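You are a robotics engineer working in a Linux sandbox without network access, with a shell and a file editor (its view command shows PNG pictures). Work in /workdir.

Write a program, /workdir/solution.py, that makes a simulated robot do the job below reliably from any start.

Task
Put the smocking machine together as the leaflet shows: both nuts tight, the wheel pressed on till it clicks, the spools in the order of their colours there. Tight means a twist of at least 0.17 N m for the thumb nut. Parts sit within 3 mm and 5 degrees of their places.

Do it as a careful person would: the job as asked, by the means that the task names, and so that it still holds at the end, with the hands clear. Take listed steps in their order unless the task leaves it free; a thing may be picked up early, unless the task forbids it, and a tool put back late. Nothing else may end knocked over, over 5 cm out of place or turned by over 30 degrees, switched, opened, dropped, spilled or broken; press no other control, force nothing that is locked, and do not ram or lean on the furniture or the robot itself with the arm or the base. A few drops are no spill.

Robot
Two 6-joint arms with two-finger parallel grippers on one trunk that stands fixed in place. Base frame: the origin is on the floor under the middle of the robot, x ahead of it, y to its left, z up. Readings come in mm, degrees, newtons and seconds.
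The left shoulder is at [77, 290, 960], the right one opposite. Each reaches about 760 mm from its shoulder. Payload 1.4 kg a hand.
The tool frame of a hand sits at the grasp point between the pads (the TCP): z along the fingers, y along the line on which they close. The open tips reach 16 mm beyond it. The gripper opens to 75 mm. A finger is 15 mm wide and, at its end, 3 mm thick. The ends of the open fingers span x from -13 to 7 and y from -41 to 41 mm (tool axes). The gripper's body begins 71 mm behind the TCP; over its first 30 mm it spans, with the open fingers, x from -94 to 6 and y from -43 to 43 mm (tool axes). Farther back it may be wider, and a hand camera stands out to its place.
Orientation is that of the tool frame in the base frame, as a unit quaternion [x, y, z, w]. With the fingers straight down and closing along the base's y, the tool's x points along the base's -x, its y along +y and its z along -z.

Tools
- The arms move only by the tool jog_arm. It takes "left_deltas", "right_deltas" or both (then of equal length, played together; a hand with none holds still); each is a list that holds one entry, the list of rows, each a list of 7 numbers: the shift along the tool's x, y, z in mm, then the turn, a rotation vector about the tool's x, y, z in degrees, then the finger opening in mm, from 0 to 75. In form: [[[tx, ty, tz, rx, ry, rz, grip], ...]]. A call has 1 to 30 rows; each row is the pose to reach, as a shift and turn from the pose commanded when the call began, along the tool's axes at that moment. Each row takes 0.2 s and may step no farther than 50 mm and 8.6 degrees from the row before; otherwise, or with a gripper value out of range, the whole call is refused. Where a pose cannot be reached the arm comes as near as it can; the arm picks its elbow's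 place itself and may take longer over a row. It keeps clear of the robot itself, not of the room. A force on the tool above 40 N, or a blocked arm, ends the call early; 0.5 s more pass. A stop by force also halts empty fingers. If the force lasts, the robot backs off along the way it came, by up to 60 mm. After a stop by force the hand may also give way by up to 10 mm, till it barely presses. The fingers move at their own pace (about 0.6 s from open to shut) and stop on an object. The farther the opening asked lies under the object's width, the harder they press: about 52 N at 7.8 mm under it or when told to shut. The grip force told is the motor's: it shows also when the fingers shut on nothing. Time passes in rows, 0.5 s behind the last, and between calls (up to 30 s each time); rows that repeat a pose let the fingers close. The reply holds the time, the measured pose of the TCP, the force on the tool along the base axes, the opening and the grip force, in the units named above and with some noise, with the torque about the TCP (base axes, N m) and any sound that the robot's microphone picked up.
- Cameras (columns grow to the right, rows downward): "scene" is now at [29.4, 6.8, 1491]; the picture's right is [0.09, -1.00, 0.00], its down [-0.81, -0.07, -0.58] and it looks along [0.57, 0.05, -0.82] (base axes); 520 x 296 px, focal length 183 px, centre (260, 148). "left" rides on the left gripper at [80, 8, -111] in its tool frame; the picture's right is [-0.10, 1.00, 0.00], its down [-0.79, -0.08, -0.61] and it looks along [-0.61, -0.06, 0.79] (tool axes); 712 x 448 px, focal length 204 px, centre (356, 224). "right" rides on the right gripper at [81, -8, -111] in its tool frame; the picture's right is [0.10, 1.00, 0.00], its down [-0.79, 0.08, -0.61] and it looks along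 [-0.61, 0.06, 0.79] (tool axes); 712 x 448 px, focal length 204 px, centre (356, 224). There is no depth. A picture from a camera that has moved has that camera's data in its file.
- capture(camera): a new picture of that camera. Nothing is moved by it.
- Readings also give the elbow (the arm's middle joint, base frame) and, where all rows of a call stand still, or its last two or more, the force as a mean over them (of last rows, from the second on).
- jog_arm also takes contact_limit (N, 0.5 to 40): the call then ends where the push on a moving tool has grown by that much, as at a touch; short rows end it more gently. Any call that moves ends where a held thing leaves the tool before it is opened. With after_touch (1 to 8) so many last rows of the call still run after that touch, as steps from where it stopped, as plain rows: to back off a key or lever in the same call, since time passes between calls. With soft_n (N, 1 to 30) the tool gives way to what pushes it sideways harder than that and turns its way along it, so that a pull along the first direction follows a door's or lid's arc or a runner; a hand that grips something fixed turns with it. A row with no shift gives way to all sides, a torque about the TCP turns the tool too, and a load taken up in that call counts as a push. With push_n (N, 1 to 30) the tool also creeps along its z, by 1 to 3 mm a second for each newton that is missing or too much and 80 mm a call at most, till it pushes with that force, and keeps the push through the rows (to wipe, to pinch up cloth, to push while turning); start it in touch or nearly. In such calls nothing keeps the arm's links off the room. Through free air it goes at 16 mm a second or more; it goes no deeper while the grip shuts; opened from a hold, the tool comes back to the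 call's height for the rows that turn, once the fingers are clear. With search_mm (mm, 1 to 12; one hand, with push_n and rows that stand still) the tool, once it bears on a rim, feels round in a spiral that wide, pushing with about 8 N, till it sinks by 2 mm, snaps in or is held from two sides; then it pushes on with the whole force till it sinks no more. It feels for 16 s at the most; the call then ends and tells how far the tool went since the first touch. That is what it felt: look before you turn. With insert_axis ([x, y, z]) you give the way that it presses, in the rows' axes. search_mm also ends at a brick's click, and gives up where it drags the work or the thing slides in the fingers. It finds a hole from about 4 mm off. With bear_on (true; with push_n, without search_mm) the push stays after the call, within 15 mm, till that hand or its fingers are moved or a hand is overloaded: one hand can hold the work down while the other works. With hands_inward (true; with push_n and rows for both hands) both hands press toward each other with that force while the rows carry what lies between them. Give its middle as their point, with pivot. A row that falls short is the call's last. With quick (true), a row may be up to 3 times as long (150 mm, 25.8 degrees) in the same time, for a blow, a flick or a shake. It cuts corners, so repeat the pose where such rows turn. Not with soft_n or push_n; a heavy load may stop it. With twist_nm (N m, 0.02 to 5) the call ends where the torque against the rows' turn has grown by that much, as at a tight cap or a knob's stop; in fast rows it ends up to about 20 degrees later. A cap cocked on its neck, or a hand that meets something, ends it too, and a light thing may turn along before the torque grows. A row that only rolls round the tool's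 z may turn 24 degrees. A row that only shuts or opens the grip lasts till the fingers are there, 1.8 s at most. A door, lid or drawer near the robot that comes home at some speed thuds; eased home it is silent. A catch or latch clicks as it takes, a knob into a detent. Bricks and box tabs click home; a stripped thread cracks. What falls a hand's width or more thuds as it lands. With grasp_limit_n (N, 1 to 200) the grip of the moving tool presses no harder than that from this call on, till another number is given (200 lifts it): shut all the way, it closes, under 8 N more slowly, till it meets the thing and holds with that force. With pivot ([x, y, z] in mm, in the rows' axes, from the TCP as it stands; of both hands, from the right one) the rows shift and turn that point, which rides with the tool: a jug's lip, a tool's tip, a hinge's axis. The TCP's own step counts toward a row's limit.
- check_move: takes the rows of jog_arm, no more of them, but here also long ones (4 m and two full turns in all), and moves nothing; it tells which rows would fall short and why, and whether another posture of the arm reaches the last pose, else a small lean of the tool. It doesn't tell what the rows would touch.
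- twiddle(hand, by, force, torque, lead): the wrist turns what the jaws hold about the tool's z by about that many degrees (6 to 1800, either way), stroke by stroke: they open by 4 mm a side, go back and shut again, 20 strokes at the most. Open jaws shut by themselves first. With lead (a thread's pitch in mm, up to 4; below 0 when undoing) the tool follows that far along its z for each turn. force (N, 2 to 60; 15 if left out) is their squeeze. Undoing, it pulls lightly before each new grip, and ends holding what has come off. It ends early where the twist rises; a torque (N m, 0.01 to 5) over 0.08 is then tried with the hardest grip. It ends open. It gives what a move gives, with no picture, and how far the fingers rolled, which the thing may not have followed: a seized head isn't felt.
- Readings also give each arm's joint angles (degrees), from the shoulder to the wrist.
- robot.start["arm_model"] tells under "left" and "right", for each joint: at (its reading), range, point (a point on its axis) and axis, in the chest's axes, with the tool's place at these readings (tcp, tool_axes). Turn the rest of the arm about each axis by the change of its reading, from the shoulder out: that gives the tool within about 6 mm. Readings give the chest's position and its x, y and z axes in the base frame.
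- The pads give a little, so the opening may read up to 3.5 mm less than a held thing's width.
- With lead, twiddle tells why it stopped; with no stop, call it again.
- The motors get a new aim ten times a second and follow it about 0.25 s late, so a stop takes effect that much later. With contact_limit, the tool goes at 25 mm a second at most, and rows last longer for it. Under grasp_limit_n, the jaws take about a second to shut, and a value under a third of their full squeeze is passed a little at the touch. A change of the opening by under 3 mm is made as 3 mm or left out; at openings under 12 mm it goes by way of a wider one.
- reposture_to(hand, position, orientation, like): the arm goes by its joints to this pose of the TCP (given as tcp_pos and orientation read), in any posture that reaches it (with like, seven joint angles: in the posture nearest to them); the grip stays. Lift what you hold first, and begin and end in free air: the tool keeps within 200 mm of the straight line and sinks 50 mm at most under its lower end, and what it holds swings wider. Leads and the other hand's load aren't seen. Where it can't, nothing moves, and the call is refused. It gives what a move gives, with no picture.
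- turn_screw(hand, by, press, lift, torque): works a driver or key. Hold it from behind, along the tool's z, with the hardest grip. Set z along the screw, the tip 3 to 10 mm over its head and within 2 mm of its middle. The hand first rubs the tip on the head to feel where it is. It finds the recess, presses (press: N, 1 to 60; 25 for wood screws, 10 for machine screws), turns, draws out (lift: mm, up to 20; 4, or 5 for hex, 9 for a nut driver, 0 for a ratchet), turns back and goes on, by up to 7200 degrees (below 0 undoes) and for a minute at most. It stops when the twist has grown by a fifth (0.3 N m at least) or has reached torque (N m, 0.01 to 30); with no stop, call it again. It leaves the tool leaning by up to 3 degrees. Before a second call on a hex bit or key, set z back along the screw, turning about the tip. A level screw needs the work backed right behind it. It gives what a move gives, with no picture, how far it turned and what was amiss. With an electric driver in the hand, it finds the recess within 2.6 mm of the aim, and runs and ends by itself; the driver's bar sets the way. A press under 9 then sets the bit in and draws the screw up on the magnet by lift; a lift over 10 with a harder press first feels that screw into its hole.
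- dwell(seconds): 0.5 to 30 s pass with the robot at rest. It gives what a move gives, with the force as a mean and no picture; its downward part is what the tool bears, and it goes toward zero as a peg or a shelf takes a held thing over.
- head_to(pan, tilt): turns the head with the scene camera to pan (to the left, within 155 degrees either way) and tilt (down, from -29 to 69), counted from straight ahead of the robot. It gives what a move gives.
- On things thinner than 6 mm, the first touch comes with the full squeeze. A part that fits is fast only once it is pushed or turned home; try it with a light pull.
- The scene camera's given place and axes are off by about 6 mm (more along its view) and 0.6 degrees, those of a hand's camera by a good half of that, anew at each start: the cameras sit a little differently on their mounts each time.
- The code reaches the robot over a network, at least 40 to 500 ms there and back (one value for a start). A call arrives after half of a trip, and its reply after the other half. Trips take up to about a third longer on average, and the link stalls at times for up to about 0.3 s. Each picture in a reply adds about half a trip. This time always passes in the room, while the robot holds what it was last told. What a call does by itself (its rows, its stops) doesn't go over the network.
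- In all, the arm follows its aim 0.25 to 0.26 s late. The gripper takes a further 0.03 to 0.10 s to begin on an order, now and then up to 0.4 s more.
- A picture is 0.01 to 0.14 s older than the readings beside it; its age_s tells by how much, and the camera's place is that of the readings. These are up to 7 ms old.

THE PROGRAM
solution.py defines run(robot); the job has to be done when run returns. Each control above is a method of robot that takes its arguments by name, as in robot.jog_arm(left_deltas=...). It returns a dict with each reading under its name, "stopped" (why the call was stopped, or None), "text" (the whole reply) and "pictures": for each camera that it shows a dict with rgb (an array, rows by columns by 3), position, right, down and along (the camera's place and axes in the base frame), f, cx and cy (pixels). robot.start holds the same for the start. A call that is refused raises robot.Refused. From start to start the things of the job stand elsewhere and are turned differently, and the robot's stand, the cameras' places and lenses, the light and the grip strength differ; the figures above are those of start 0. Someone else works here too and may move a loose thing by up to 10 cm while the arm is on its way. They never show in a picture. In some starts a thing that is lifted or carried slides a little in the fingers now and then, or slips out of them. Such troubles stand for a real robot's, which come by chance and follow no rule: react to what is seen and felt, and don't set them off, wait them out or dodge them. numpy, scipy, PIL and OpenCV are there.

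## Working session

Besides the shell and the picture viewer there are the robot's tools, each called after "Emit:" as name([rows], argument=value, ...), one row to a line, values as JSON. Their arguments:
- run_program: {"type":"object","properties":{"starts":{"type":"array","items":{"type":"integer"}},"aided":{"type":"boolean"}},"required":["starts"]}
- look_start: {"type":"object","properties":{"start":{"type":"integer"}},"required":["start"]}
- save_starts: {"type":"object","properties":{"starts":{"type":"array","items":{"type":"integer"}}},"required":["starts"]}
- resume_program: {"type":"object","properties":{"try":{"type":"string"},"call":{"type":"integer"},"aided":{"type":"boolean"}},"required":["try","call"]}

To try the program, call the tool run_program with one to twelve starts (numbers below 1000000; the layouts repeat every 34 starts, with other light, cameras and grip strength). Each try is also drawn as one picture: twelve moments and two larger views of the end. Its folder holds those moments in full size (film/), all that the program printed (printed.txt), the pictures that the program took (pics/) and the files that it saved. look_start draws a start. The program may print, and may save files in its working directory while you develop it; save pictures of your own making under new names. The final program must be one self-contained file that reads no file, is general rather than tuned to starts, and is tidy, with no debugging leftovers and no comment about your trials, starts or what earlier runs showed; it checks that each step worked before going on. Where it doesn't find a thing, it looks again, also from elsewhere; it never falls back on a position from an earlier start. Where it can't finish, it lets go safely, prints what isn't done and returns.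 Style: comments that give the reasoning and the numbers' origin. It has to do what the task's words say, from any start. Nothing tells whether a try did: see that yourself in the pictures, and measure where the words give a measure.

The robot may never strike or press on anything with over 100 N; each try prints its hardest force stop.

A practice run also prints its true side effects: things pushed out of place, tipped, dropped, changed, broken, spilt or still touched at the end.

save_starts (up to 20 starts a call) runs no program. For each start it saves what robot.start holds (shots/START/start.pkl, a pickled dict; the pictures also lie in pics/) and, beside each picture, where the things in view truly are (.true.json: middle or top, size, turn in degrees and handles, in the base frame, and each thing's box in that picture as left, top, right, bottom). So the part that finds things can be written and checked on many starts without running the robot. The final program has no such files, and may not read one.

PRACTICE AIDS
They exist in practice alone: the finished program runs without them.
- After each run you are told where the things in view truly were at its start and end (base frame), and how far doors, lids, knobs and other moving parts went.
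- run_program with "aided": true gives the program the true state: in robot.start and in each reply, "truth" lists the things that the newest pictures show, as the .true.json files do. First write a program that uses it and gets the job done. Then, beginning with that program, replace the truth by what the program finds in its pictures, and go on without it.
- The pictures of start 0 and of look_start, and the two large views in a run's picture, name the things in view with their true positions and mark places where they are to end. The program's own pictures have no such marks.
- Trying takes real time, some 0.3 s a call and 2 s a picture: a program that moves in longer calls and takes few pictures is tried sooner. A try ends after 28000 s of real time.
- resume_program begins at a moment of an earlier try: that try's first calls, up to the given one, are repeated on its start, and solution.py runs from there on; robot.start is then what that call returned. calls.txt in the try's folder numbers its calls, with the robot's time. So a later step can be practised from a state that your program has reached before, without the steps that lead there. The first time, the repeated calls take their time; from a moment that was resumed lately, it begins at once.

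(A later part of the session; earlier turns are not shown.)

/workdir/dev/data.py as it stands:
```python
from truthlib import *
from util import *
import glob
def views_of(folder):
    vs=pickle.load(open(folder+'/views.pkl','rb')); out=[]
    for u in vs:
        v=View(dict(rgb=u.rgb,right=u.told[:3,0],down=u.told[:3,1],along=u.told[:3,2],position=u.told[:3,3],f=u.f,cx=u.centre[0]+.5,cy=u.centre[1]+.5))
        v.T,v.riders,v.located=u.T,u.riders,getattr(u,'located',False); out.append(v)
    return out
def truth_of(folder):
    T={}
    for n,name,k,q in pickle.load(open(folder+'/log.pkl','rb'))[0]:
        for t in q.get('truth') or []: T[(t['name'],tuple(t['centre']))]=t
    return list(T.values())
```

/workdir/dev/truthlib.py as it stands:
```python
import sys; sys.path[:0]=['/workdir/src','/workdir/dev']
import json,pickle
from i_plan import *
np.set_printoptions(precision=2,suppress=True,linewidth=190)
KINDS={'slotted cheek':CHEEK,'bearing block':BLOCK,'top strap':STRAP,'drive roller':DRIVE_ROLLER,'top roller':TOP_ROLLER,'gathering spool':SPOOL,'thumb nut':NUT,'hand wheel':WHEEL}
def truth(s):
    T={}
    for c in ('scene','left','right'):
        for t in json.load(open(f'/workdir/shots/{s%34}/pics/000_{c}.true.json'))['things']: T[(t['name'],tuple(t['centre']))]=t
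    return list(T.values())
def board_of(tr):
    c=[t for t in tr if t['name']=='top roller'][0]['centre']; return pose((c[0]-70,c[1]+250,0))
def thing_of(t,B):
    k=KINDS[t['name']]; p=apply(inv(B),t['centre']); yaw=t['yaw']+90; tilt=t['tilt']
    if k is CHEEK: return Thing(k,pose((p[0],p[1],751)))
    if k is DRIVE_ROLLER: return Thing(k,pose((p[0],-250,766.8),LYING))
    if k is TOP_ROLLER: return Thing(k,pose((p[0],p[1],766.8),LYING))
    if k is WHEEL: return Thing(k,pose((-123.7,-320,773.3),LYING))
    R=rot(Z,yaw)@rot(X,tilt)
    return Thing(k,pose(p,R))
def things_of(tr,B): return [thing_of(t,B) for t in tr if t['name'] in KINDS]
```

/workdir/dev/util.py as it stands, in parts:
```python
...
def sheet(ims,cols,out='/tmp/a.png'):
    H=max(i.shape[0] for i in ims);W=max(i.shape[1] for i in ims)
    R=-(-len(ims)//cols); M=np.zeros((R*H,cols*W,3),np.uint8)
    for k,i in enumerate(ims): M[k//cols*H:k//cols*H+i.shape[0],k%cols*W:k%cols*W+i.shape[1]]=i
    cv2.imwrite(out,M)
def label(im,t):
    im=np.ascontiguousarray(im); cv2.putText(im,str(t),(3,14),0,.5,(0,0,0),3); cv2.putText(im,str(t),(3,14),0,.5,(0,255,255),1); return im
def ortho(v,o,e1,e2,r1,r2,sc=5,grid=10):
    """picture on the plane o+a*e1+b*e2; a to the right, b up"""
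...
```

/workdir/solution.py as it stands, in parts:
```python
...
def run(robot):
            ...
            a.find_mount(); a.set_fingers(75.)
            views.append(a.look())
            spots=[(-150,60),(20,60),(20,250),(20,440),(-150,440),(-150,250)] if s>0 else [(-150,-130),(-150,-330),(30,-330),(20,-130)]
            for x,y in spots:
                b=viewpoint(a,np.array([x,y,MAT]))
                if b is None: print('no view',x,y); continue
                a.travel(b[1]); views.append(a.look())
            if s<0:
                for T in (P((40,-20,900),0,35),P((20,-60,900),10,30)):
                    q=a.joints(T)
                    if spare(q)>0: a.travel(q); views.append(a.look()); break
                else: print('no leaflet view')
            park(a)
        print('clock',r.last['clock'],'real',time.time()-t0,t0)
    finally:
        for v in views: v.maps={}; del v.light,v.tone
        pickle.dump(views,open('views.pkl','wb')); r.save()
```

View /tmp/a.png

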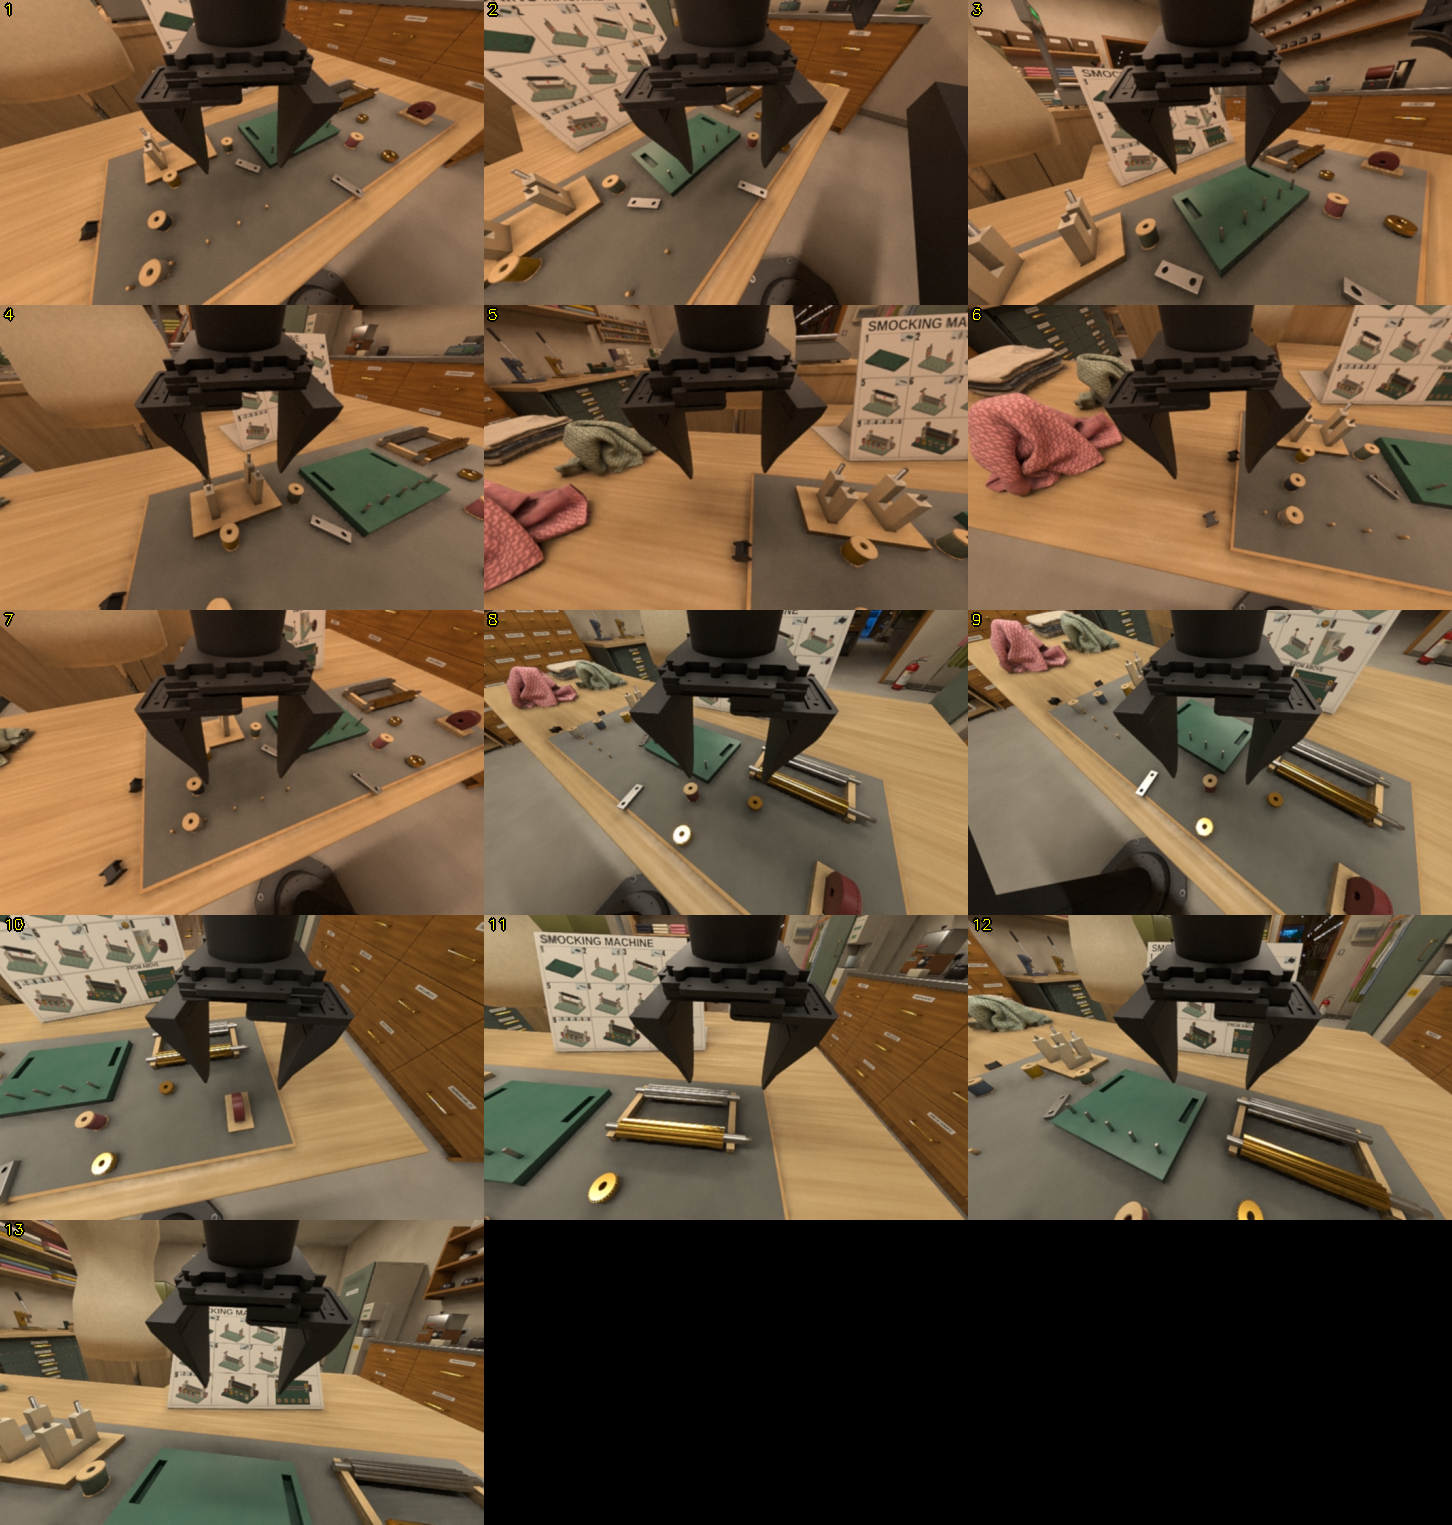

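```bash
cd /workdir && sed -i 's/for T in (P((40,-20,900),0,35),P((20,-60,900),10,30)):/for T in (P((70,-30,915),0,50),P((50,-60,915),15,45)):/' solution.py
```

```text
(no output)
```

Emit:
run_program(starts=[6,8,10,12,13,15,17,18,19,25,26,32], aided=false)

```text
start 6: the program ran to its end; ended at 84 s after 46 calls; force stops 0; side effects: none; picture: runs/026_start6/film.png
truly, at the start (base frame, mm): slotted cheek middle [510.0, 235.0, 793.0], turned -90.0 degrees; bearing block middle [515.0, 372.0, 747.0], turned 74.0 degrees; top strap middle [311.0, -11.0, 753.0], turned 151.0 degrees; slotted cheek middle [510.0, 165.0, 793.0], turned -90.0 degrees; bearing block middle [486.0, 320.0, 756.0], turned 2.0 degrees; top strap middle [410.0, 110.0, 753.0], turned -90.0 degrees; drive roller middle [460.0, -310.0, 767.0], turned 180.0 degrees; top roller middle [530.0, -300.0, 767.0], turned 180.0 degrees; gathering spool middle [330.0, 150.0, 764.0], turned -90.0 degrees; gathering spool middle [362.0, 303.0, 764.0], turned -113.0 degrees; gathering spool middle [475.0, 108.0, 764.0], turned 123.0 degrees; gathering spool middle [376.0, 378.0, 751.0], turned -175.0 degrees; gathering spool middle [364.0, 406.0, 755.0], turned -111.0 degrees; thumb nut middle [355.0, -114.0, 756.0], turned 168.0 degrees; thumb nut middle [292.0, -71.0, 756.0], turned 113.0 degrees; hand wheel middle [336.0, -370.0, 773.0], turned 180.0 degrees
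truly, at the end (base frame, mm): slotted cheek middle [510.0, 235.0, 793.0], turned -90.0 degrees; bearing block middle [515.0, 372.0, 747.0], turned 74.0 degrees; top strap middle [311.0, -11.0, 753.0], turned 151.0 degrees; slotted cheek middle [510.0, 165.0, 793.0], turned -90.0 degrees; bearing block middle [486.0, 320.0, 756.0], turned 2.0 degrees; top strap middle [410.0, 110.0, 753.0], turned -90.0 degrees; drive roller middle [460.0, -310.0, 767.0], turned 180.0 degrees; top roller middle [530.0, -300.0, 767.0], turned 180.0 degrees; gathering spool middle [330.0, 150.0, 764.0], turned -90.0 degrees; gathering spool middle [362.0, 303.0, 764.0], turned -113.0 degrees; gathering spool middle [475.0, 108.0, 764.0], turned 123.0 degrees; gathering spool middle [376.0, 378.0, 751.0], turned -175.0 degrees; gathering spool middle [364.0, 406.0, 755.0], turned -111.0 degrees; thumb nut middle [355.0, -114.0, 756.0], turned 168.0 degrees; thumb nut middle [292.0, -71.0, 756.0], turned 113.0 degrees; hand wheel middle [336.0, -370.0, 773.0], turned 180.0 degrees
clock 84.1 real 67.90208053588867 1798641076.9122727

start 8: the program ran to its end; ended at 85 s after 46 calls; force stops 0; side effects: none; picture: runs/026_start8/film.png
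truly, at the start (base frame, mm): slotted cheek middle [510.0, 335.0, 793.0], turned -90.0 degrees; bearing block middle [439.0, 366.0, 756.0], turned 2.0 degrees; top strap middle [299.0, 105.0, 753.0], turned -146.0 degrees; slotted cheek middle [510.0, 265.0, 793.0], turned -90.0 degrees; bearing block middle [366.0, 342.0, 756.0], turned 149.0 degrees; top strap middle [350.0, -8.0, 753.0], turned -76.0 degrees; drive roller middle [460.0, -210.0, 767.0], turned 180.0 degrees; top roller middle [530.0, -200.0, 767.0], turned 180.0 degrees; gathering spool middle [521.0, 185.0, 764.0], turned -35.0 degrees; gathering spool middle [450.0, 418.0, 764.0], turned -69.0 degrees; gathering spool middle [330.0, 200.0, 764.0], turned -90.0 degrees; gathering spool middle [304.0, 336.0, 764.0], turned -63.0 degrees; gathering spool middle [389.0, 443.0, 764.0], turned -116.0 degrees; thumb nut middle [358.0, -92.0, 756.0], turned -81.0 degrees; thumb nut middle [262.0, -296.0, 751.0], turned 117.0 degrees; hand wheel middle [336.0, -270.0, 773.0], turned 180.0 degrees
truly, at the end (base frame, mm): slotted cheek middle [510.0, 335.0, 793.0], turned -90.0 degrees; bearing block middle [439.0, 366.0, 756.0], turned 2.0 degrees; top strap middle [299.0, 105.0, 753.0], turned -146.0 degrees; slotted cheek middle [510.0, 265.0, 793.0], turned -90.0 degrees; bearing block middle [366.0, 342.0, 756.0], turned 149.0 degrees; top strap middle [350.0, -8.0, 753.0], turned -76.0 degrees; drive roller middle [460.0, -210.0, 767.0], turned 180.0 degrees; top roller middle [530.0, -200.0, 767.0], turned 180.0 degrees; gathering spool middle [521.0, 185.0, 764.0], turned -35.0 degrees; gathering spool middle [450.0, 418.0, 764.0], turned -69.0 degrees; gathering spool middle [330.0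, 200.0, 764.0], turned -90.0 degrees; gathering spool middle [304.0, 336.0, 764.0], turned -63.0 degrees; gathering spool middle [389.0, 443.0, 764.0], turned -116.0 degrees; thumb nut middle [358.0, -92.0, 756.0], turned -81.0 degrees; thumb nut middle [262.0, -296.0, 751.0], turned 117.0 degrees; hand wheel middle [336.0, -270.0, 773.0], turned 180.0 degrees
clock 84.6 real 69.09605002403259 1798641076.949014

start 10: the program ran to its end; ended at 86 s after 46 calls; force stops 0; side effects: none; picture: runs/026_start10/film.png
truly, at the start (base frame, mm): slotted cheek middle [460.0, 235.0, 793.0], turned -90.0 degrees; bearing block middle [441.0, 360.0, 751.0], turned -80.0 degrees; top strap middle [191.0, -7.0, 744.0], turned -10.0 degrees; slotted cheek middle [460.0, 165.0, 793.0], turned -90.0 degrees; bearing block middle [386.0, 208.0, 756.0], turned 76.0 degrees; top strap middle [371.0, -210.0, 753.0], turned 169.0 degrees; drive roller middle [410.0, -310.0, 767.0], turned 180.0 degrees; top roller middle [480.0, -300.0, 767.0], turned 180.0 degrees; gathering spool middle [404.0, 118.0, 764.0], turned -129.0 degrees; gathering spool middle [375.0, 377.0, 755.0], turned 92.0 degrees; gathering spool middle [285.0, -108.0, 764.0], turned -7.0 degrees; gathering spool middle [270.0, 345.0, 764.0], turned -2.0 degrees; gathering spool middle [324.0, 431.0, 755.0], turned -43.0 degrees; thumb nut middle [318.0, -253.0, 756.0], turned 5.0 degrees; thumb nut middle [234.0, -115.0, 756.0], turned 36.0 degrees; hand wheel middle [287.0, -370.0, 773.0], turned 180.0 degrees
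truly, at the end (base frame, mm): slotted cheek middle [460.0, 235.0, 793.0], turned -90.0 degrees; bearing block middle [441.0, 360.0, 751.0], turned -80.0 degrees; top strap middle [191.0, -7.0, 744.0], turned -10.0 degrees; slotted cheek middle [460.0, 165.0, 793.0], turned -90.0 degrees; bearing block middle [386.0, 208.0, 756.0], turned 76.0 degrees; top strap middle [371.0, -210.0, 753.0], turned 169.0 degrees; drive roller middle [410.0, -310.0, 767.0], turned 180.0 degrees; top roller middle [480.0, -300.0, 767.0], turned 180.0 degrees; gathering spool middle [404.0, 118.0, 764.0], turned -129.0 degrees; gathering spool middle [375.0, 377.0, 755.0], turned 92.0 degrees; gathering spool middle [285.0, -108.0, 764.0], turned -7.0 degrees; gathering spool middle [270.0, 345.0, 764.0], turned -2.0 degrees; gathering spool middle [324.0, 431.0, 755.0], turned -43.0 degrees; thumb nut middle [318.0, -253.0, 756.0], turned 5.0 degrees; thumb nut middle [234.0, -115.0, 756.0], turned 36.0 degrees; hand wheel middle [287.0, -370.0, 773.0], turned 180.0 degrees
clock 86.2 real 70.64455699920654 1798641059.1227665

start 12: the program ran to its end; ended at 78 s after 46 calls; force stops 0; side effects: none; picture: runs/026_start12/film.png
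truly, at the start (base frame, mm): slotted cheek middle [560.0, 235.0, 793.0], turned -90.0 degrees; bearing block middle [525.0, 390.0, 747.0], turned -2.0 degrees; top strap middle [303.0, 124.0, 747.0], turned 171.0 degrees; slotted cheek middle [560.0, 165.0, 793.0], turned -90.0 degrees; bearing block middle [563.0, 286.0, 756.0], turned -16.0 degrees; top strap middle [442.0, 132.0, 753.0], turned 88.0 degrees; drive roller middle [510.0, -310.0, 767.0], turned 180.0 degrees; top roller middle [580.0, -300.0, 767.0], turned 180.0 degrees; gathering spool middle [475.0, 91.0, 764.0], turned 132.0 degrees; gathering spool middle [491.0, 321.0, 764.0], turned 50.0 degrees; gathering spool middle [582.0, 107.0, 764.0], turned 19.0 degrees; gathering spool middle [406.0, 446.0, 755.0], turned -17.0 degrees; gathering spool middle [497.0, 274.0, 764.0], turned -173.0 degrees; thumb nut middle [398.0, -180.0, 756.0], turned 28.0 degrees; thumb nut middle [638.0, -309.0, 756.0], turned 57.0 degrees; hand wheel middle [386.0, -370.0, 773.0], turned 180.0 degrees
truly, at the end (base frame, mm): slotted cheek middle [560.0, 235.0, 793.0], turned -90.0 degrees; bearing block middle [525.0, 390.0, 747.0], turned -2.0 degrees; top strap middle [303.0, 124.0, 747.0], turned 171.0 degrees; slotted cheek middle [560.0, 165.0, 793.0], turned -90.0 degrees; bearing block middle [563.0, 286.0, 756.0], turned -16.0 degrees; top strap middle [442.0, 132.0, 753.0], turned 88.0 degrees; drive roller middle [510.0, -310.0, 767.0], turned 180.0 degrees; top roller middle [580.0, -300.0, 767.0], turned 180.0 degrees; gathering spool middle [475.0, 91.0, 764.0], turned 132.0 degrees; gathering spool middle [491.0, 321.0, 764.0], turned 50.0 degrees; gathering spool middle [582.0, 107.0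, 764.0], turned 19.0 degrees; gathering spool middle [406.0, 446.0, 755.0], turned -17.0 degrees; gathering spool middle [497.0, 274.0, 764.0], turned -173.0 degrees; thumb nut middle [398.0, -180.0, 756.0], turned 28.0 degrees; thumb nut middle [638.0, -309.0, 756.0], turned 57.0 degrees; hand wheel middle [386.0, -370.0, 773.0], turned 180.0 degrees
clock 77.9 real 62.897554874420166 1798641097.0930936

start 13: the program ran to its end; ended at 83 s after 46 calls; force stops 0; side effects: none; picture: runs/026_start13/film.png
truly, at the start (base frame, mm): slotted cheek middle [510.0, 235.0, 793.0], turned -90.0 degrees; bearing block middle [500.0, 333.0, 756.0], turned -40.0 degrees; top strap middle [258.0, 313.0, 751.0], turned -103.0 degrees; slotted cheek middle [510.0, 165.0, 793.0], turned -90.0 degrees; bearing block middle [403.0, 361.0, 747.0], turned -94.0 degrees; top strap middle [399.0, 139.0, 753.0], turned 31.0 degrees; drive roller middle [460.0, -310.0, 767.0], turned 180.0 degrees; top roller middle [530.0, -300.0, 767.0], turned 180.0 degrees; gathering spool middle [437.0, 87.0, 764.0], turned -164.0 degrees; gathering spool middle [399.0, 223.0, 764.0], turned 128.0 degrees; gathering spool middle [503.0, 99.0, 764.0], turned 104.0 degrees; gathering spool middle [427.0, 287.0, 764.0], turned 110.0 degrees; gathering spool middle [441.0, 346.0, 764.0], turned 42.0 degrees; thumb nut middle [417.0, -238.0, 756.0], turned 110.0 degrees; thumb nut middle [319.0, -150.0, 756.0], turned 129.0 degrees; hand wheel middle [337.0, -370.0, 773.0], turned 180.0 degrees
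truly, at the end (base frame, mm): slotted cheek middle [510.0, 235.0, 793.0], turned -90.0 degrees; bearing block middle [500.0, 333.0, 756.0], turned -40.0 degrees; top strap middle [258.0, 313.0, 751.0], turned -103.0 degrees; slotted cheek middle [510.0, 165.0, 793.0], turned -90.0 degrees; bearing block middle [403.0, 361.0, 747.0], turned -94.0 degrees; top strap middle [399.0, 139.0, 753.0], turned 31.0 degrees; drive roller middle [460.0, -310.0, 767.0], turned 180.0 degrees; top roller middle [530.0, -300.0, 767.0], turned 180.0 degrees; gathering spool middle [437.0, 87.0, 764.0], turned -164.0 degrees; gathering spool middle [399.0, 223.0, 764.0], turned 128.0 degrees; gathering spool middle [503.0, 99.0, 764.0], turned 104.0 degrees; gathering spool middle [427.0, 287.0, 764.0], turned 110.0 degrees; gathering spool middle [441.0, 346.0, 764.0], turned 42.0 degrees; thumb nut middle [417.0, -238.0, 756.0], turned 110.0 degrees; thumb nut middle [319.0, -150.0, 756.0], turned 129.0 degrees; hand wheel middle [337.0, -370.0, 773.0], turned 180.0 degrees
clock 83.0 real 68.58351588249207 1798641076.7308362

start 15: the program ran to its end; ended at 76 s after 46 calls; force stops 0; side effects: none; picture: runs/026_start15/film.png
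truly, at the start (base frame, mm): slotted cheek middle [560.0, 235.0, 793.0], turned -90.0 degrees; bearing block middle [540.0, 345.0, 756.0], turned 33.0 degrees; top strap middle [351.0, -56.0, 753.0], turned -28.0 degrees; slotted cheek middle [560.0, 165.0, 793.0], turned -90.0 degrees; bearing block middle [373.0, 286.0, 756.0], turned -125.0 degrees; top strap middle [430.0, 136.0, 753.0], turned 86.0 degrees; drive roller middle [510.0, -310.0, 767.0], turned 180.0 degrees; top roller middle [580.0, -300.0, 767.0], turned 180.0 degrees; gathering spool middle [532.0, 78.0, 764.0], turned 101.0 degrees; gathering spool middle [567.0, 284.0, 764.0], turned 108.0 degrees; gathering spool middle [458.0, 89.0, 764.0], turned -128.0 degrees; gathering spool middle [493.0, 365.0, 755.0], turned -123.0 degrees; gathering spool middle [453.0, 285.0, 764.0], turned 27.0 degrees; thumb nut middle [446.0, -195.0, 756.0], turned -66.0 degrees; thumb nut middle [670.0, -280.0, 747.0], turned -128.0 degrees; hand wheel middle [386.0, -370.0, 773.0], turned 180.0 degrees
truly, at the end (base frame, mm): slotted cheek middle [560.0, 235.0, 793.0], turned -90.0 degrees; bearing block middle [540.0, 345.0, 756.0], turned 33.0 degrees; top strap middle [351.0, -56.0, 753.0], turned -28.0 degrees; slotted cheek middle [560.0, 165.0, 793.0], turned -90.0 degrees; bearing block middle [373.0, 286.0, 756.0], turned -125.0 degrees; top strap middle [430.0, 136.0, 753.0], turned 86.0 degrees; drive roller middle [510.0, -310.0, 767.0], turned 180.0 degrees; top roller middle [580.0, -300.0, 767.0], turned 180.0 degrees; gathering spool middle [532.0, 78.0, 764.0], turned 101.0 degrees; gathering spool middle [567.0, 284.0, 764.0], turned 108.0 degrees; gathering spool middle [458.0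, 89.0, 764.0], turned -128.0 degrees; gathering spool middle [493.0, 365.0, 755.0], turned -123.0 degrees; gathering spool middle [453.0, 285.0, 764.0], turned 27.0 degrees; thumb nut middle [446.0, -195.0, 756.0], turned -66.0 degrees; thumb nut middle [670.0, -280.0, 747.0], turned -128.0 degrees; hand wheel middle [386.0, -370.0, 773.0], turned 180.0 degrees
clock 76.3 real 63.37781238555908 1798641059.272878

start 17: the program ran to its end; ended at 82 s after 46 calls; force stops 0; side effects: none; picture: runs/026_start17/film.png
truly, at the start (base frame, mm): slotted cheek middle [460.0, 335.0, 793.0], turned -90.0 degrees; bearing block middle [318.0, 442.0, 756.0], turned -176.0 degrees; top strap middle [527.0, 403.0, 753.0], turned 56.0 degrees; slotted cheek middle [460.0, 265.0, 793.0], turned -90.0 degrees; bearing block middle [326.0, 342.0, 756.0], turned 100.0 degrees; top strap middle [361.0, 248.0, 753.0], turned -135.0 degrees; drive roller middle [410.0, -210.0, 767.0], turned 180.0 degrees; top roller middle [480.0, -200.0, 767.0], turned 180.0 degrees; gathering spool middle [445.0, 214.0, 764.0], turned 23.0 degrees; gathering spool middle [453.0, 421.0, 764.0], turned 100.0 degrees; gathering spool middle [390.0, 194.0, 764.0], turned 175.0 degrees; gathering spool middle [392.0, 507.0, 755.0], turned -110.0 degrees; gathering spool middle [253.0, 416.0, 764.0], turned 167.0 degrees; thumb nut middle [337.0, -151.0, 756.0], turned -50.0 degrees; thumb nut middle [197.0, 154.0, 747.0], turned -53.0 degrees; hand wheel middle [286.0, -270.0, 773.0], turned 180.0 degrees
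truly, at the end (base frame, mm): slotted cheek middle [460.0, 335.0, 793.0], turned -90.0 degrees; bearing block middle [318.0, 442.0, 756.0], turned -176.0 degrees; top strap middle [527.0, 403.0, 753.0], turned 56.0 degrees; slotted cheek middle [460.0, 265.0, 793.0], turned -90.0 degrees; bearing block middle [326.0, 342.0, 756.0], turned 100.0 degrees; top strap middle [361.0, 248.0, 753.0], turned -135.0 degrees; drive roller middle [410.0, -210.0, 767.0], turned 180.0 degrees; top roller middle [480.0, -200.0, 767.0], turned 180.0 degrees; gathering spool middle [445.0, 214.0, 764.0], turned 23.0 degrees; gathering spool middle [453.0, 421.0, 764.0], turned 100.0 degrees; gathering spool middle [390.0, 194.0, 764.0], turned 175.0 degrees; gathering spool middle [392.0, 507.0, 755.0], turned -110.0 degrees; gathering spool middle [253.0, 416.0, 764.0], turned 167.0 degrees; thumb nut middle [337.0, -151.0, 756.0], turned -50.0 degrees; thumb nut middle [197.0, 154.0, 747.0], turned -53.0 degrees; hand wheel middle [286.0, -270.0, 773.0], turned 180.0 degrees
clock 81.5 real 66.42702341079712 1798641096.7618153

start 18: the program ran to its end; ended at 79 s after 46 calls; force stops 0; side effects: none; picture: runs/026_start18/film.png
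truly, at the start (base frame, mm): slotted cheek middle [510.0, 185.0, 793.0], turned -90.0 degrees; bearing block middle [501.0, 243.0, 756.0], turned -100.0 degrees; top strap middle [286.0, 30.0, 753.0], turned -139.0 degrees; slotted cheek middle [510.0, 115.0, 793.0], turned -90.0 degrees; bearing block middle [460.0, 309.0, 751.0], turned -36.0 degrees; top strap middle [430.0, 108.0, 753.0], turned -45.0 degrees; drive roller middle [460.0, -360.0, 767.0], turned 180.0 degrees; top roller middle [530.0, -350.0, 767.0], turned 180.0 degrees; gathering spool middle [347.0, 48.0, 764.0], turned 85.0 degrees; gathering spool middle [379.0, 229.0, 764.0], turned 103.0 degrees; gathering spool middle [489.0, 60.0, 764.0], turned -69.0 degrees; gathering spool middle [370.0, 182.0, 764.0], turned 115.0 degrees; gathering spool middle [412.0, 283.0, 764.0], turned 57.0 degrees; thumb nut middle [351.0, -211.0, 756.0], turned 96.0 degrees; thumb nut middle [323.0, -513.0, 752.0], turned -4.0 degrees; hand wheel middle [336.0, -420.0, 773.0], turned 180.0 degrees
truly, at the end (base frame, mm): slotted cheek middle [510.0, 185.0, 793.0], turned -90.0 degrees; bearing block middle [501.0, 243.0, 756.0], turned -100.0 degrees; top strap middle [286.0, 30.0, 753.0], turned -139.0 degrees; slotted cheek middle [510.0, 115.0, 793.0], turned -90.0 degrees; bearing block middle [460.0, 309.0, 751.0], turned -36.0 degrees; top strap middle [430.0, 108.0, 753.0], turned -45.0 degrees; drive roller middle [460.0, -360.0, 767.0], turned 180.0 degrees; top roller middle [530.0, -350.0, 767.0], turned 180.0 degrees; gathering spool middle [347.0, 48.0, 764.0], turned 85.0 degrees; gathering spool middle [379.0, 229.0, 764.0], turned 103.0 degrees; gathering spool middle [489.0, 60.0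, 764.0], turned -69.0 degrees; gathering spool middle [370.0, 182.0, 764.0], turned 115.0 degrees; gathering spool middle [412.0, 283.0, 764.0], turned 57.0 degrees; thumb nut middle [351.0, -211.0, 756.0], turned 96.0 degrees; thumb nut middle [323.0, -513.0, 752.0], turned -4.0 degrees; hand wheel middle [336.0, -420.0, 773.0], turned 180.0 degrees
clock 79.0 real 68.52379107475281 1798641059.2626498

start 19: the program ran to its end; ended at 84 s after 46 calls; force stops 0; side effects: none; picture: runs/026_start19/film.png
truly, at the start (base frame, mm): slotted cheek middle [510.0, 135.0, 793.0], turned -90.0 degrees; bearing block middle [376.0, 164.0, 756.0], turned -6.0 degrees; top strap middle [288.0, 162.0, 753.0], turned -37.0 degrees; slotted cheek middle [510.0, 65.0, 793.0], turned -90.0 degrees; bearing block middle [433.0, 214.0, 756.0], turned -114.0 degrees; top strap middle [446.0, 16.0, 753.0], turned -15.0 degrees; drive roller middle [460.0, -410.0, 767.0], turned 180.0 degrees; top roller middle [530.0, -400.0, 767.0], turned 180.0 degrees; gathering spool middle [515.0, -7.0, 764.0], turned 110.0 degrees; gathering spool middle [354.0, 248.0, 764.0], turned -139.0 degrees; gathering spool middle [344.0, -230.0, 764.0], turned 25.0 degrees; gathering spool middle [478.0, 186.0, 764.0], turned -164.0 degrees; gathering spool middle [434.0, 132.0, 764.0], turned 146.0 degrees; thumb nut middle [344.0, -290.0, 756.0], turned 151.0 degrees; thumb nut middle [345.0, -563.0, 752.0], turned -1.0 degrees; hand wheel middle [336.0, -470.0, 773.0], turned 180.0 degrees
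truly, at the end (base frame, mm): slotted cheek middle [510.0, 135.0, 793.0], turned -90.0 degrees; bearing block middle [376.0, 164.0, 756.0], turned -6.0 degrees; top strap middle [288.0, 162.0, 753.0], turned -37.0 degrees; slotted cheek middle [510.0, 65.0, 793.0], turned -90.0 degrees; bearing block middle [433.0, 214.0, 756.0], turned -114.0 degrees; top strap middle [446.0, 16.0, 753.0], turned -15.0 degrees; drive roller middle [460.0, -410.0, 767.0], turned 180.0 degrees; top roller middle [530.0, -400.0, 767.0], turned 180.0 degrees; gathering spool middle [515.0, -7.0, 764.0], turned 110.0 degrees; gathering spool middle [354.0, 248.0, 764.0], turned -139.0 degrees; gathering spool middle [344.0, -230.0, 764.0], turned 25.0 degrees; gathering spool middle [478.0, 186.0, 764.0], turned -164.0 degrees; gathering spool middle [434.0, 132.0, 764.0], turned 146.0 degrees; thumb nut middle [344.0, -290.0, 756.0], turned 151.0 degrees; thumb nut middle [345.0, -563.0, 752.0], turned -1.0 degrees; hand wheel middle [336.0, -470.0, 773.0], turned 180.0 degrees
clock 84.1 real 66.63708209991455 1798641058.4859183

start 25: the program ran to its end; ended at 94 s after 46 calls; force stops 0; side effects: none; picture: runs/026_start25/film.png
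truly, at the start (base frame, mm): slotted cheek middle [610.0, 285.0, 793.0], turned -90.0 degrees; bearing block middle [423.0, 326.0, 756.0], turned 167.0 degrees; top strap middle [660.0, 331.0, 753.0], turned -2.0 degrees; slotted cheek middle [610.0, 215.0, 793.0], turned -90.0 degrees; bearing block middle [523.0, 463.0, 747.0], turned -160.0 degrees; top strap middle [586.0, 161.0, 753.0], turned 58.0 degrees; drive roller middle [560.0, -260.0, 767.0], turned 180.0 degrees; top roller middle [630.0, -250.0, 767.0], turned 180.0 degrees; gathering spool middle [430.0, 200.0, 764.0], turned -90.0 degrees; gathering spool middle [485.0, 392.0, 764.0], turned -93.0 degrees; gathering spool middle [488.0, 170.0, 764.0], turned 174.0 degrees; gathering spool middle [444.0, 475.0, 755.0], turned -41.0 degrees; gathering spool middle [466.0, 273.0, 764.0], turned 52.0 degrees; thumb nut middle [424.0, -121.0, 756.0], turned 12.0 degrees; thumb nut middle [701.0, -313.0, 752.0], turned -94.0 degrees; hand wheel middle [436.0, -320.0, 773.0], turned 180.0 degrees
truly, at the end (base frame, mm): slotted cheek middle [610.0, 285.0, 793.0], turned -90.0 degrees; bearing block middle [423.0, 326.0, 756.0], turned 167.0 degrees; top strap middle [660.0, 331.0, 753.0], turned -2.0 degrees; slotted cheek middle [610.0, 215.0, 793.0], turned -90.0 degrees; bearing block middle [523.0, 463.0, 747.0], turned -160.0 degrees; top strap middle [586.0, 161.0, 753.0], turned 58.0 degrees; drive roller middle [560.0, -260.0, 767.0], turned 180.0 degrees; top roller middle [630.0, -250.0, 767.0], turned 180.0 degrees; gathering spool middle [430.0, 200.0, 764.0], turned -90.0 degrees; gathering spool middle [485.0, 392.0, 764.0], turned -93.0 degrees; gathering spool middle [488.0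, 170.0, 764.0], turned 174.0 degrees; gathering spool middle [444.0, 475.0, 755.0], turned -41.0 degrees; gathering spool middle [466.0, 273.0, 764.0], turned 52.0 degrees; thumb nut middle [424.0, -121.0, 756.0], turned 12.0 degrees; thumb nut middle [701.0, -313.0, 752.0], turned -94.0 degrees; hand wheel middle [436.0, -320.0, 773.0], turned 180.0 degrees
clock 93.3 real 69.93629860877991 1798641097.4040236

start 26: the program ran to its end; ended at 84 s after 46 calls; force stops 0; side effects: none; picture: runs/026_start26/film.png
truly, at the start (base frame, mm): slotted cheek middle [460.0, 285.0, 793.0], turned -90.0 degrees; bearing block middle [408.0, 413.0, 751.0], turned 153.0 degrees; top strap middle [203.0, 230.0, 747.0], turned -177.0 degrees; slotted cheek middle [460.0, 215.0, 793.0], turned -90.0 degrees; bearing block middle [409.0, 472.0, 747.0], turned -162.0 degrees; top strap middle [483.0, 131.0, 753.0], turned -108.0 degrees; drive roller middle [410.0, -260.0, 767.0], turned 180.0 degrees; top roller middle [480.0, -250.0, 767.0], turned 180.0 degrees; gathering spool middle [296.0, 156.0, 764.0], turned -36.0 degrees; gathering spool middle [262.0, 399.0, 764.0], turned -145.0 degrees; gathering spool middle [360.0, 178.0, 764.0], turned -134.0 degrees; gathering spool middle [316.0, 251.0, 764.0], turned -6.0 degrees; gathering spool middle [325.0, 385.0, 764.0], turned 27.0 degrees; thumb nut middle [276.0, -93.0, 756.0], turned 94.0 degrees; thumb nut middle [257.0, -9.0, 756.0], turned -159.0 degrees; hand wheel middle [286.0, -320.0, 773.0], turned 180.0 degrees
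truly, at the end (base frame, mm): slotted cheek middle [460.0, 285.0, 793.0], turned -90.0 degrees; bearing block middle [408.0, 413.0, 751.0], turned 153.0 degrees; top strap middle [203.0, 230.0, 747.0], turned -177.0 degrees; slotted cheek middle [460.0, 215.0, 793.0], turned -90.0 degrees; bearing block middle [409.0, 472.0, 747.0], turned -162.0 degrees; top strap middle [483.0, 131.0, 753.0], turned -108.0 degrees; drive roller middle [410.0, -260.0, 767.0], turned 180.0 degrees; top roller middle [480.0, -250.0, 767.0], turned 180.0 degrees; gathering spool middle [296.0, 156.0, 764.0], turned -36.0 degrees; gathering spool middle [262.0, 399.0, 764.0], turned -145.0 degrees; gathering spool middle [360.0, 178.0, 764.0], turned -134.0 degrees; gathering spool middle [316.0, 251.0, 764.0], turned -6.0 degrees; gathering spool middle [325.0, 385.0, 764.0], turned 27.0 degrees; thumb nut middle [276.0, -93.0, 756.0], turned 94.0 degrees; thumb nut middle [257.0, -9.0, 756.0], turned -159.0 degrees; hand wheel middle [286.0, -320.0, 773.0], turned 180.0 degrees
clock 83.7 real 66.58953666687012 1798641093.3688416

start 32: the program ran to its end; ended at 74 s after 46 calls; force stops 0; side effects: none; picture: runs/026_start32/film.png
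truly, at the start (base frame, mm): slotted cheek middle [610.0, 285.0, 793.0], turned -90.0 degrees; bearing block middle [616.0, 339.0, 756.0], turned 53.0 degrees; top strap middle [382.0, 415.0, 750.0], turned 154.0 degrees; slotted cheek middle [610.0, 215.0, 793.0], turned -90.0 degrees; bearing block middle [475.0, 373.0, 756.0], turned 139.0 degrees; top strap middle [572.0, 146.0, 753.0], turned -69.0 degrees; drive roller middle [560.0, -260.0, 767.0], turned 180.0 degrees; top roller middle [630.0, -250.0, 767.0], turned 180.0 degrees; gathering spool middle [443.0, 208.0, 764.0], turned -40.0 degrees; gathering spool middle [464.0, 480.0, 755.0], turned 39.0 degrees; gathering spool middle [460.0, 139.0, 764.0], turned -180.0 degrees; gathering spool middle [586.0, 418.0, 755.0], turned 176.0 degrees; gathering spool middle [552.0, 295.0, 764.0], turned -39.0 degrees; thumb nut middle [514.0, -208.0, 756.0], turned -29.0 degrees; thumb nut middle [497.0, -374.0, 756.0], turned -81.0 degrees; hand wheel middle [437.0, -320.0, 773.0], turned 180.0 degrees
truly, at the end (base frame, mm): slotted cheek middle [610.0, 285.0, 793.0], turned -90.0 degrees; bearing block middle [616.0, 339.0, 756.0], turned 53.0 degrees; top strap middle [382.0, 415.0, 750.0], turned 154.0 degrees; slotted cheek middle [610.0, 215.0, 793.0], turned -90.0 degrees; bearing block middle [475.0, 373.0, 756.0], turned 139.0 degrees; top strap middle [572.0, 146.0, 753.0], turned -69.0 degrees; drive roller middle [560.0, -260.0, 767.0], turned 180.0 degrees; top roller middle [630.0, -250.0, 767.0], turned 180.0 degrees; gathering spool middle [443.0, 208.0, 764.0], turned -40.0 degrees; gathering spool middle [464.0, 480.0, 755.0], turned 39.0 degrees; gathering spool middle [460.0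, 139.0, 764.0], turned -180.0 degrees; gathering spool middle [586.0, 418.0, 755.0], turned 176.0 degrees; gathering spool middle [552.0, 295.0, 764.0], turned -39.0 degrees; thumb nut middle [514.0, -208.0, 756.0], turned -29.0 degrees; thumb nut middle [497.0, -374.0, 756.0], turned -81.0 degrees; hand wheel middle [437.0, -320.0, 773.0], turned 180.0 degrees
clock 74.1 real 62.452632427215576 1798641075.6717672
```

```bash
cd /workdir/dev && cat >> data.py <<'E'
FOLD={int(f.split('start')[-1]):f for f in sorted(glob.glob('/workdir/runs/02[56]_start*'))}
E
python - <<'E'
from data import *
ims=[]
for s in (1,6,10,15,21,25,26,32):
    v=views_of(FOLD[s])[0]
    im=ortho(v,(0,0,745),(0,-1,0),(1,0,0),(-1000,700),(-320,480),sc=.42,grid=100)
    ims.append(label(im,s))
sheet(ims,2)
E
```

```text
(no output)
```

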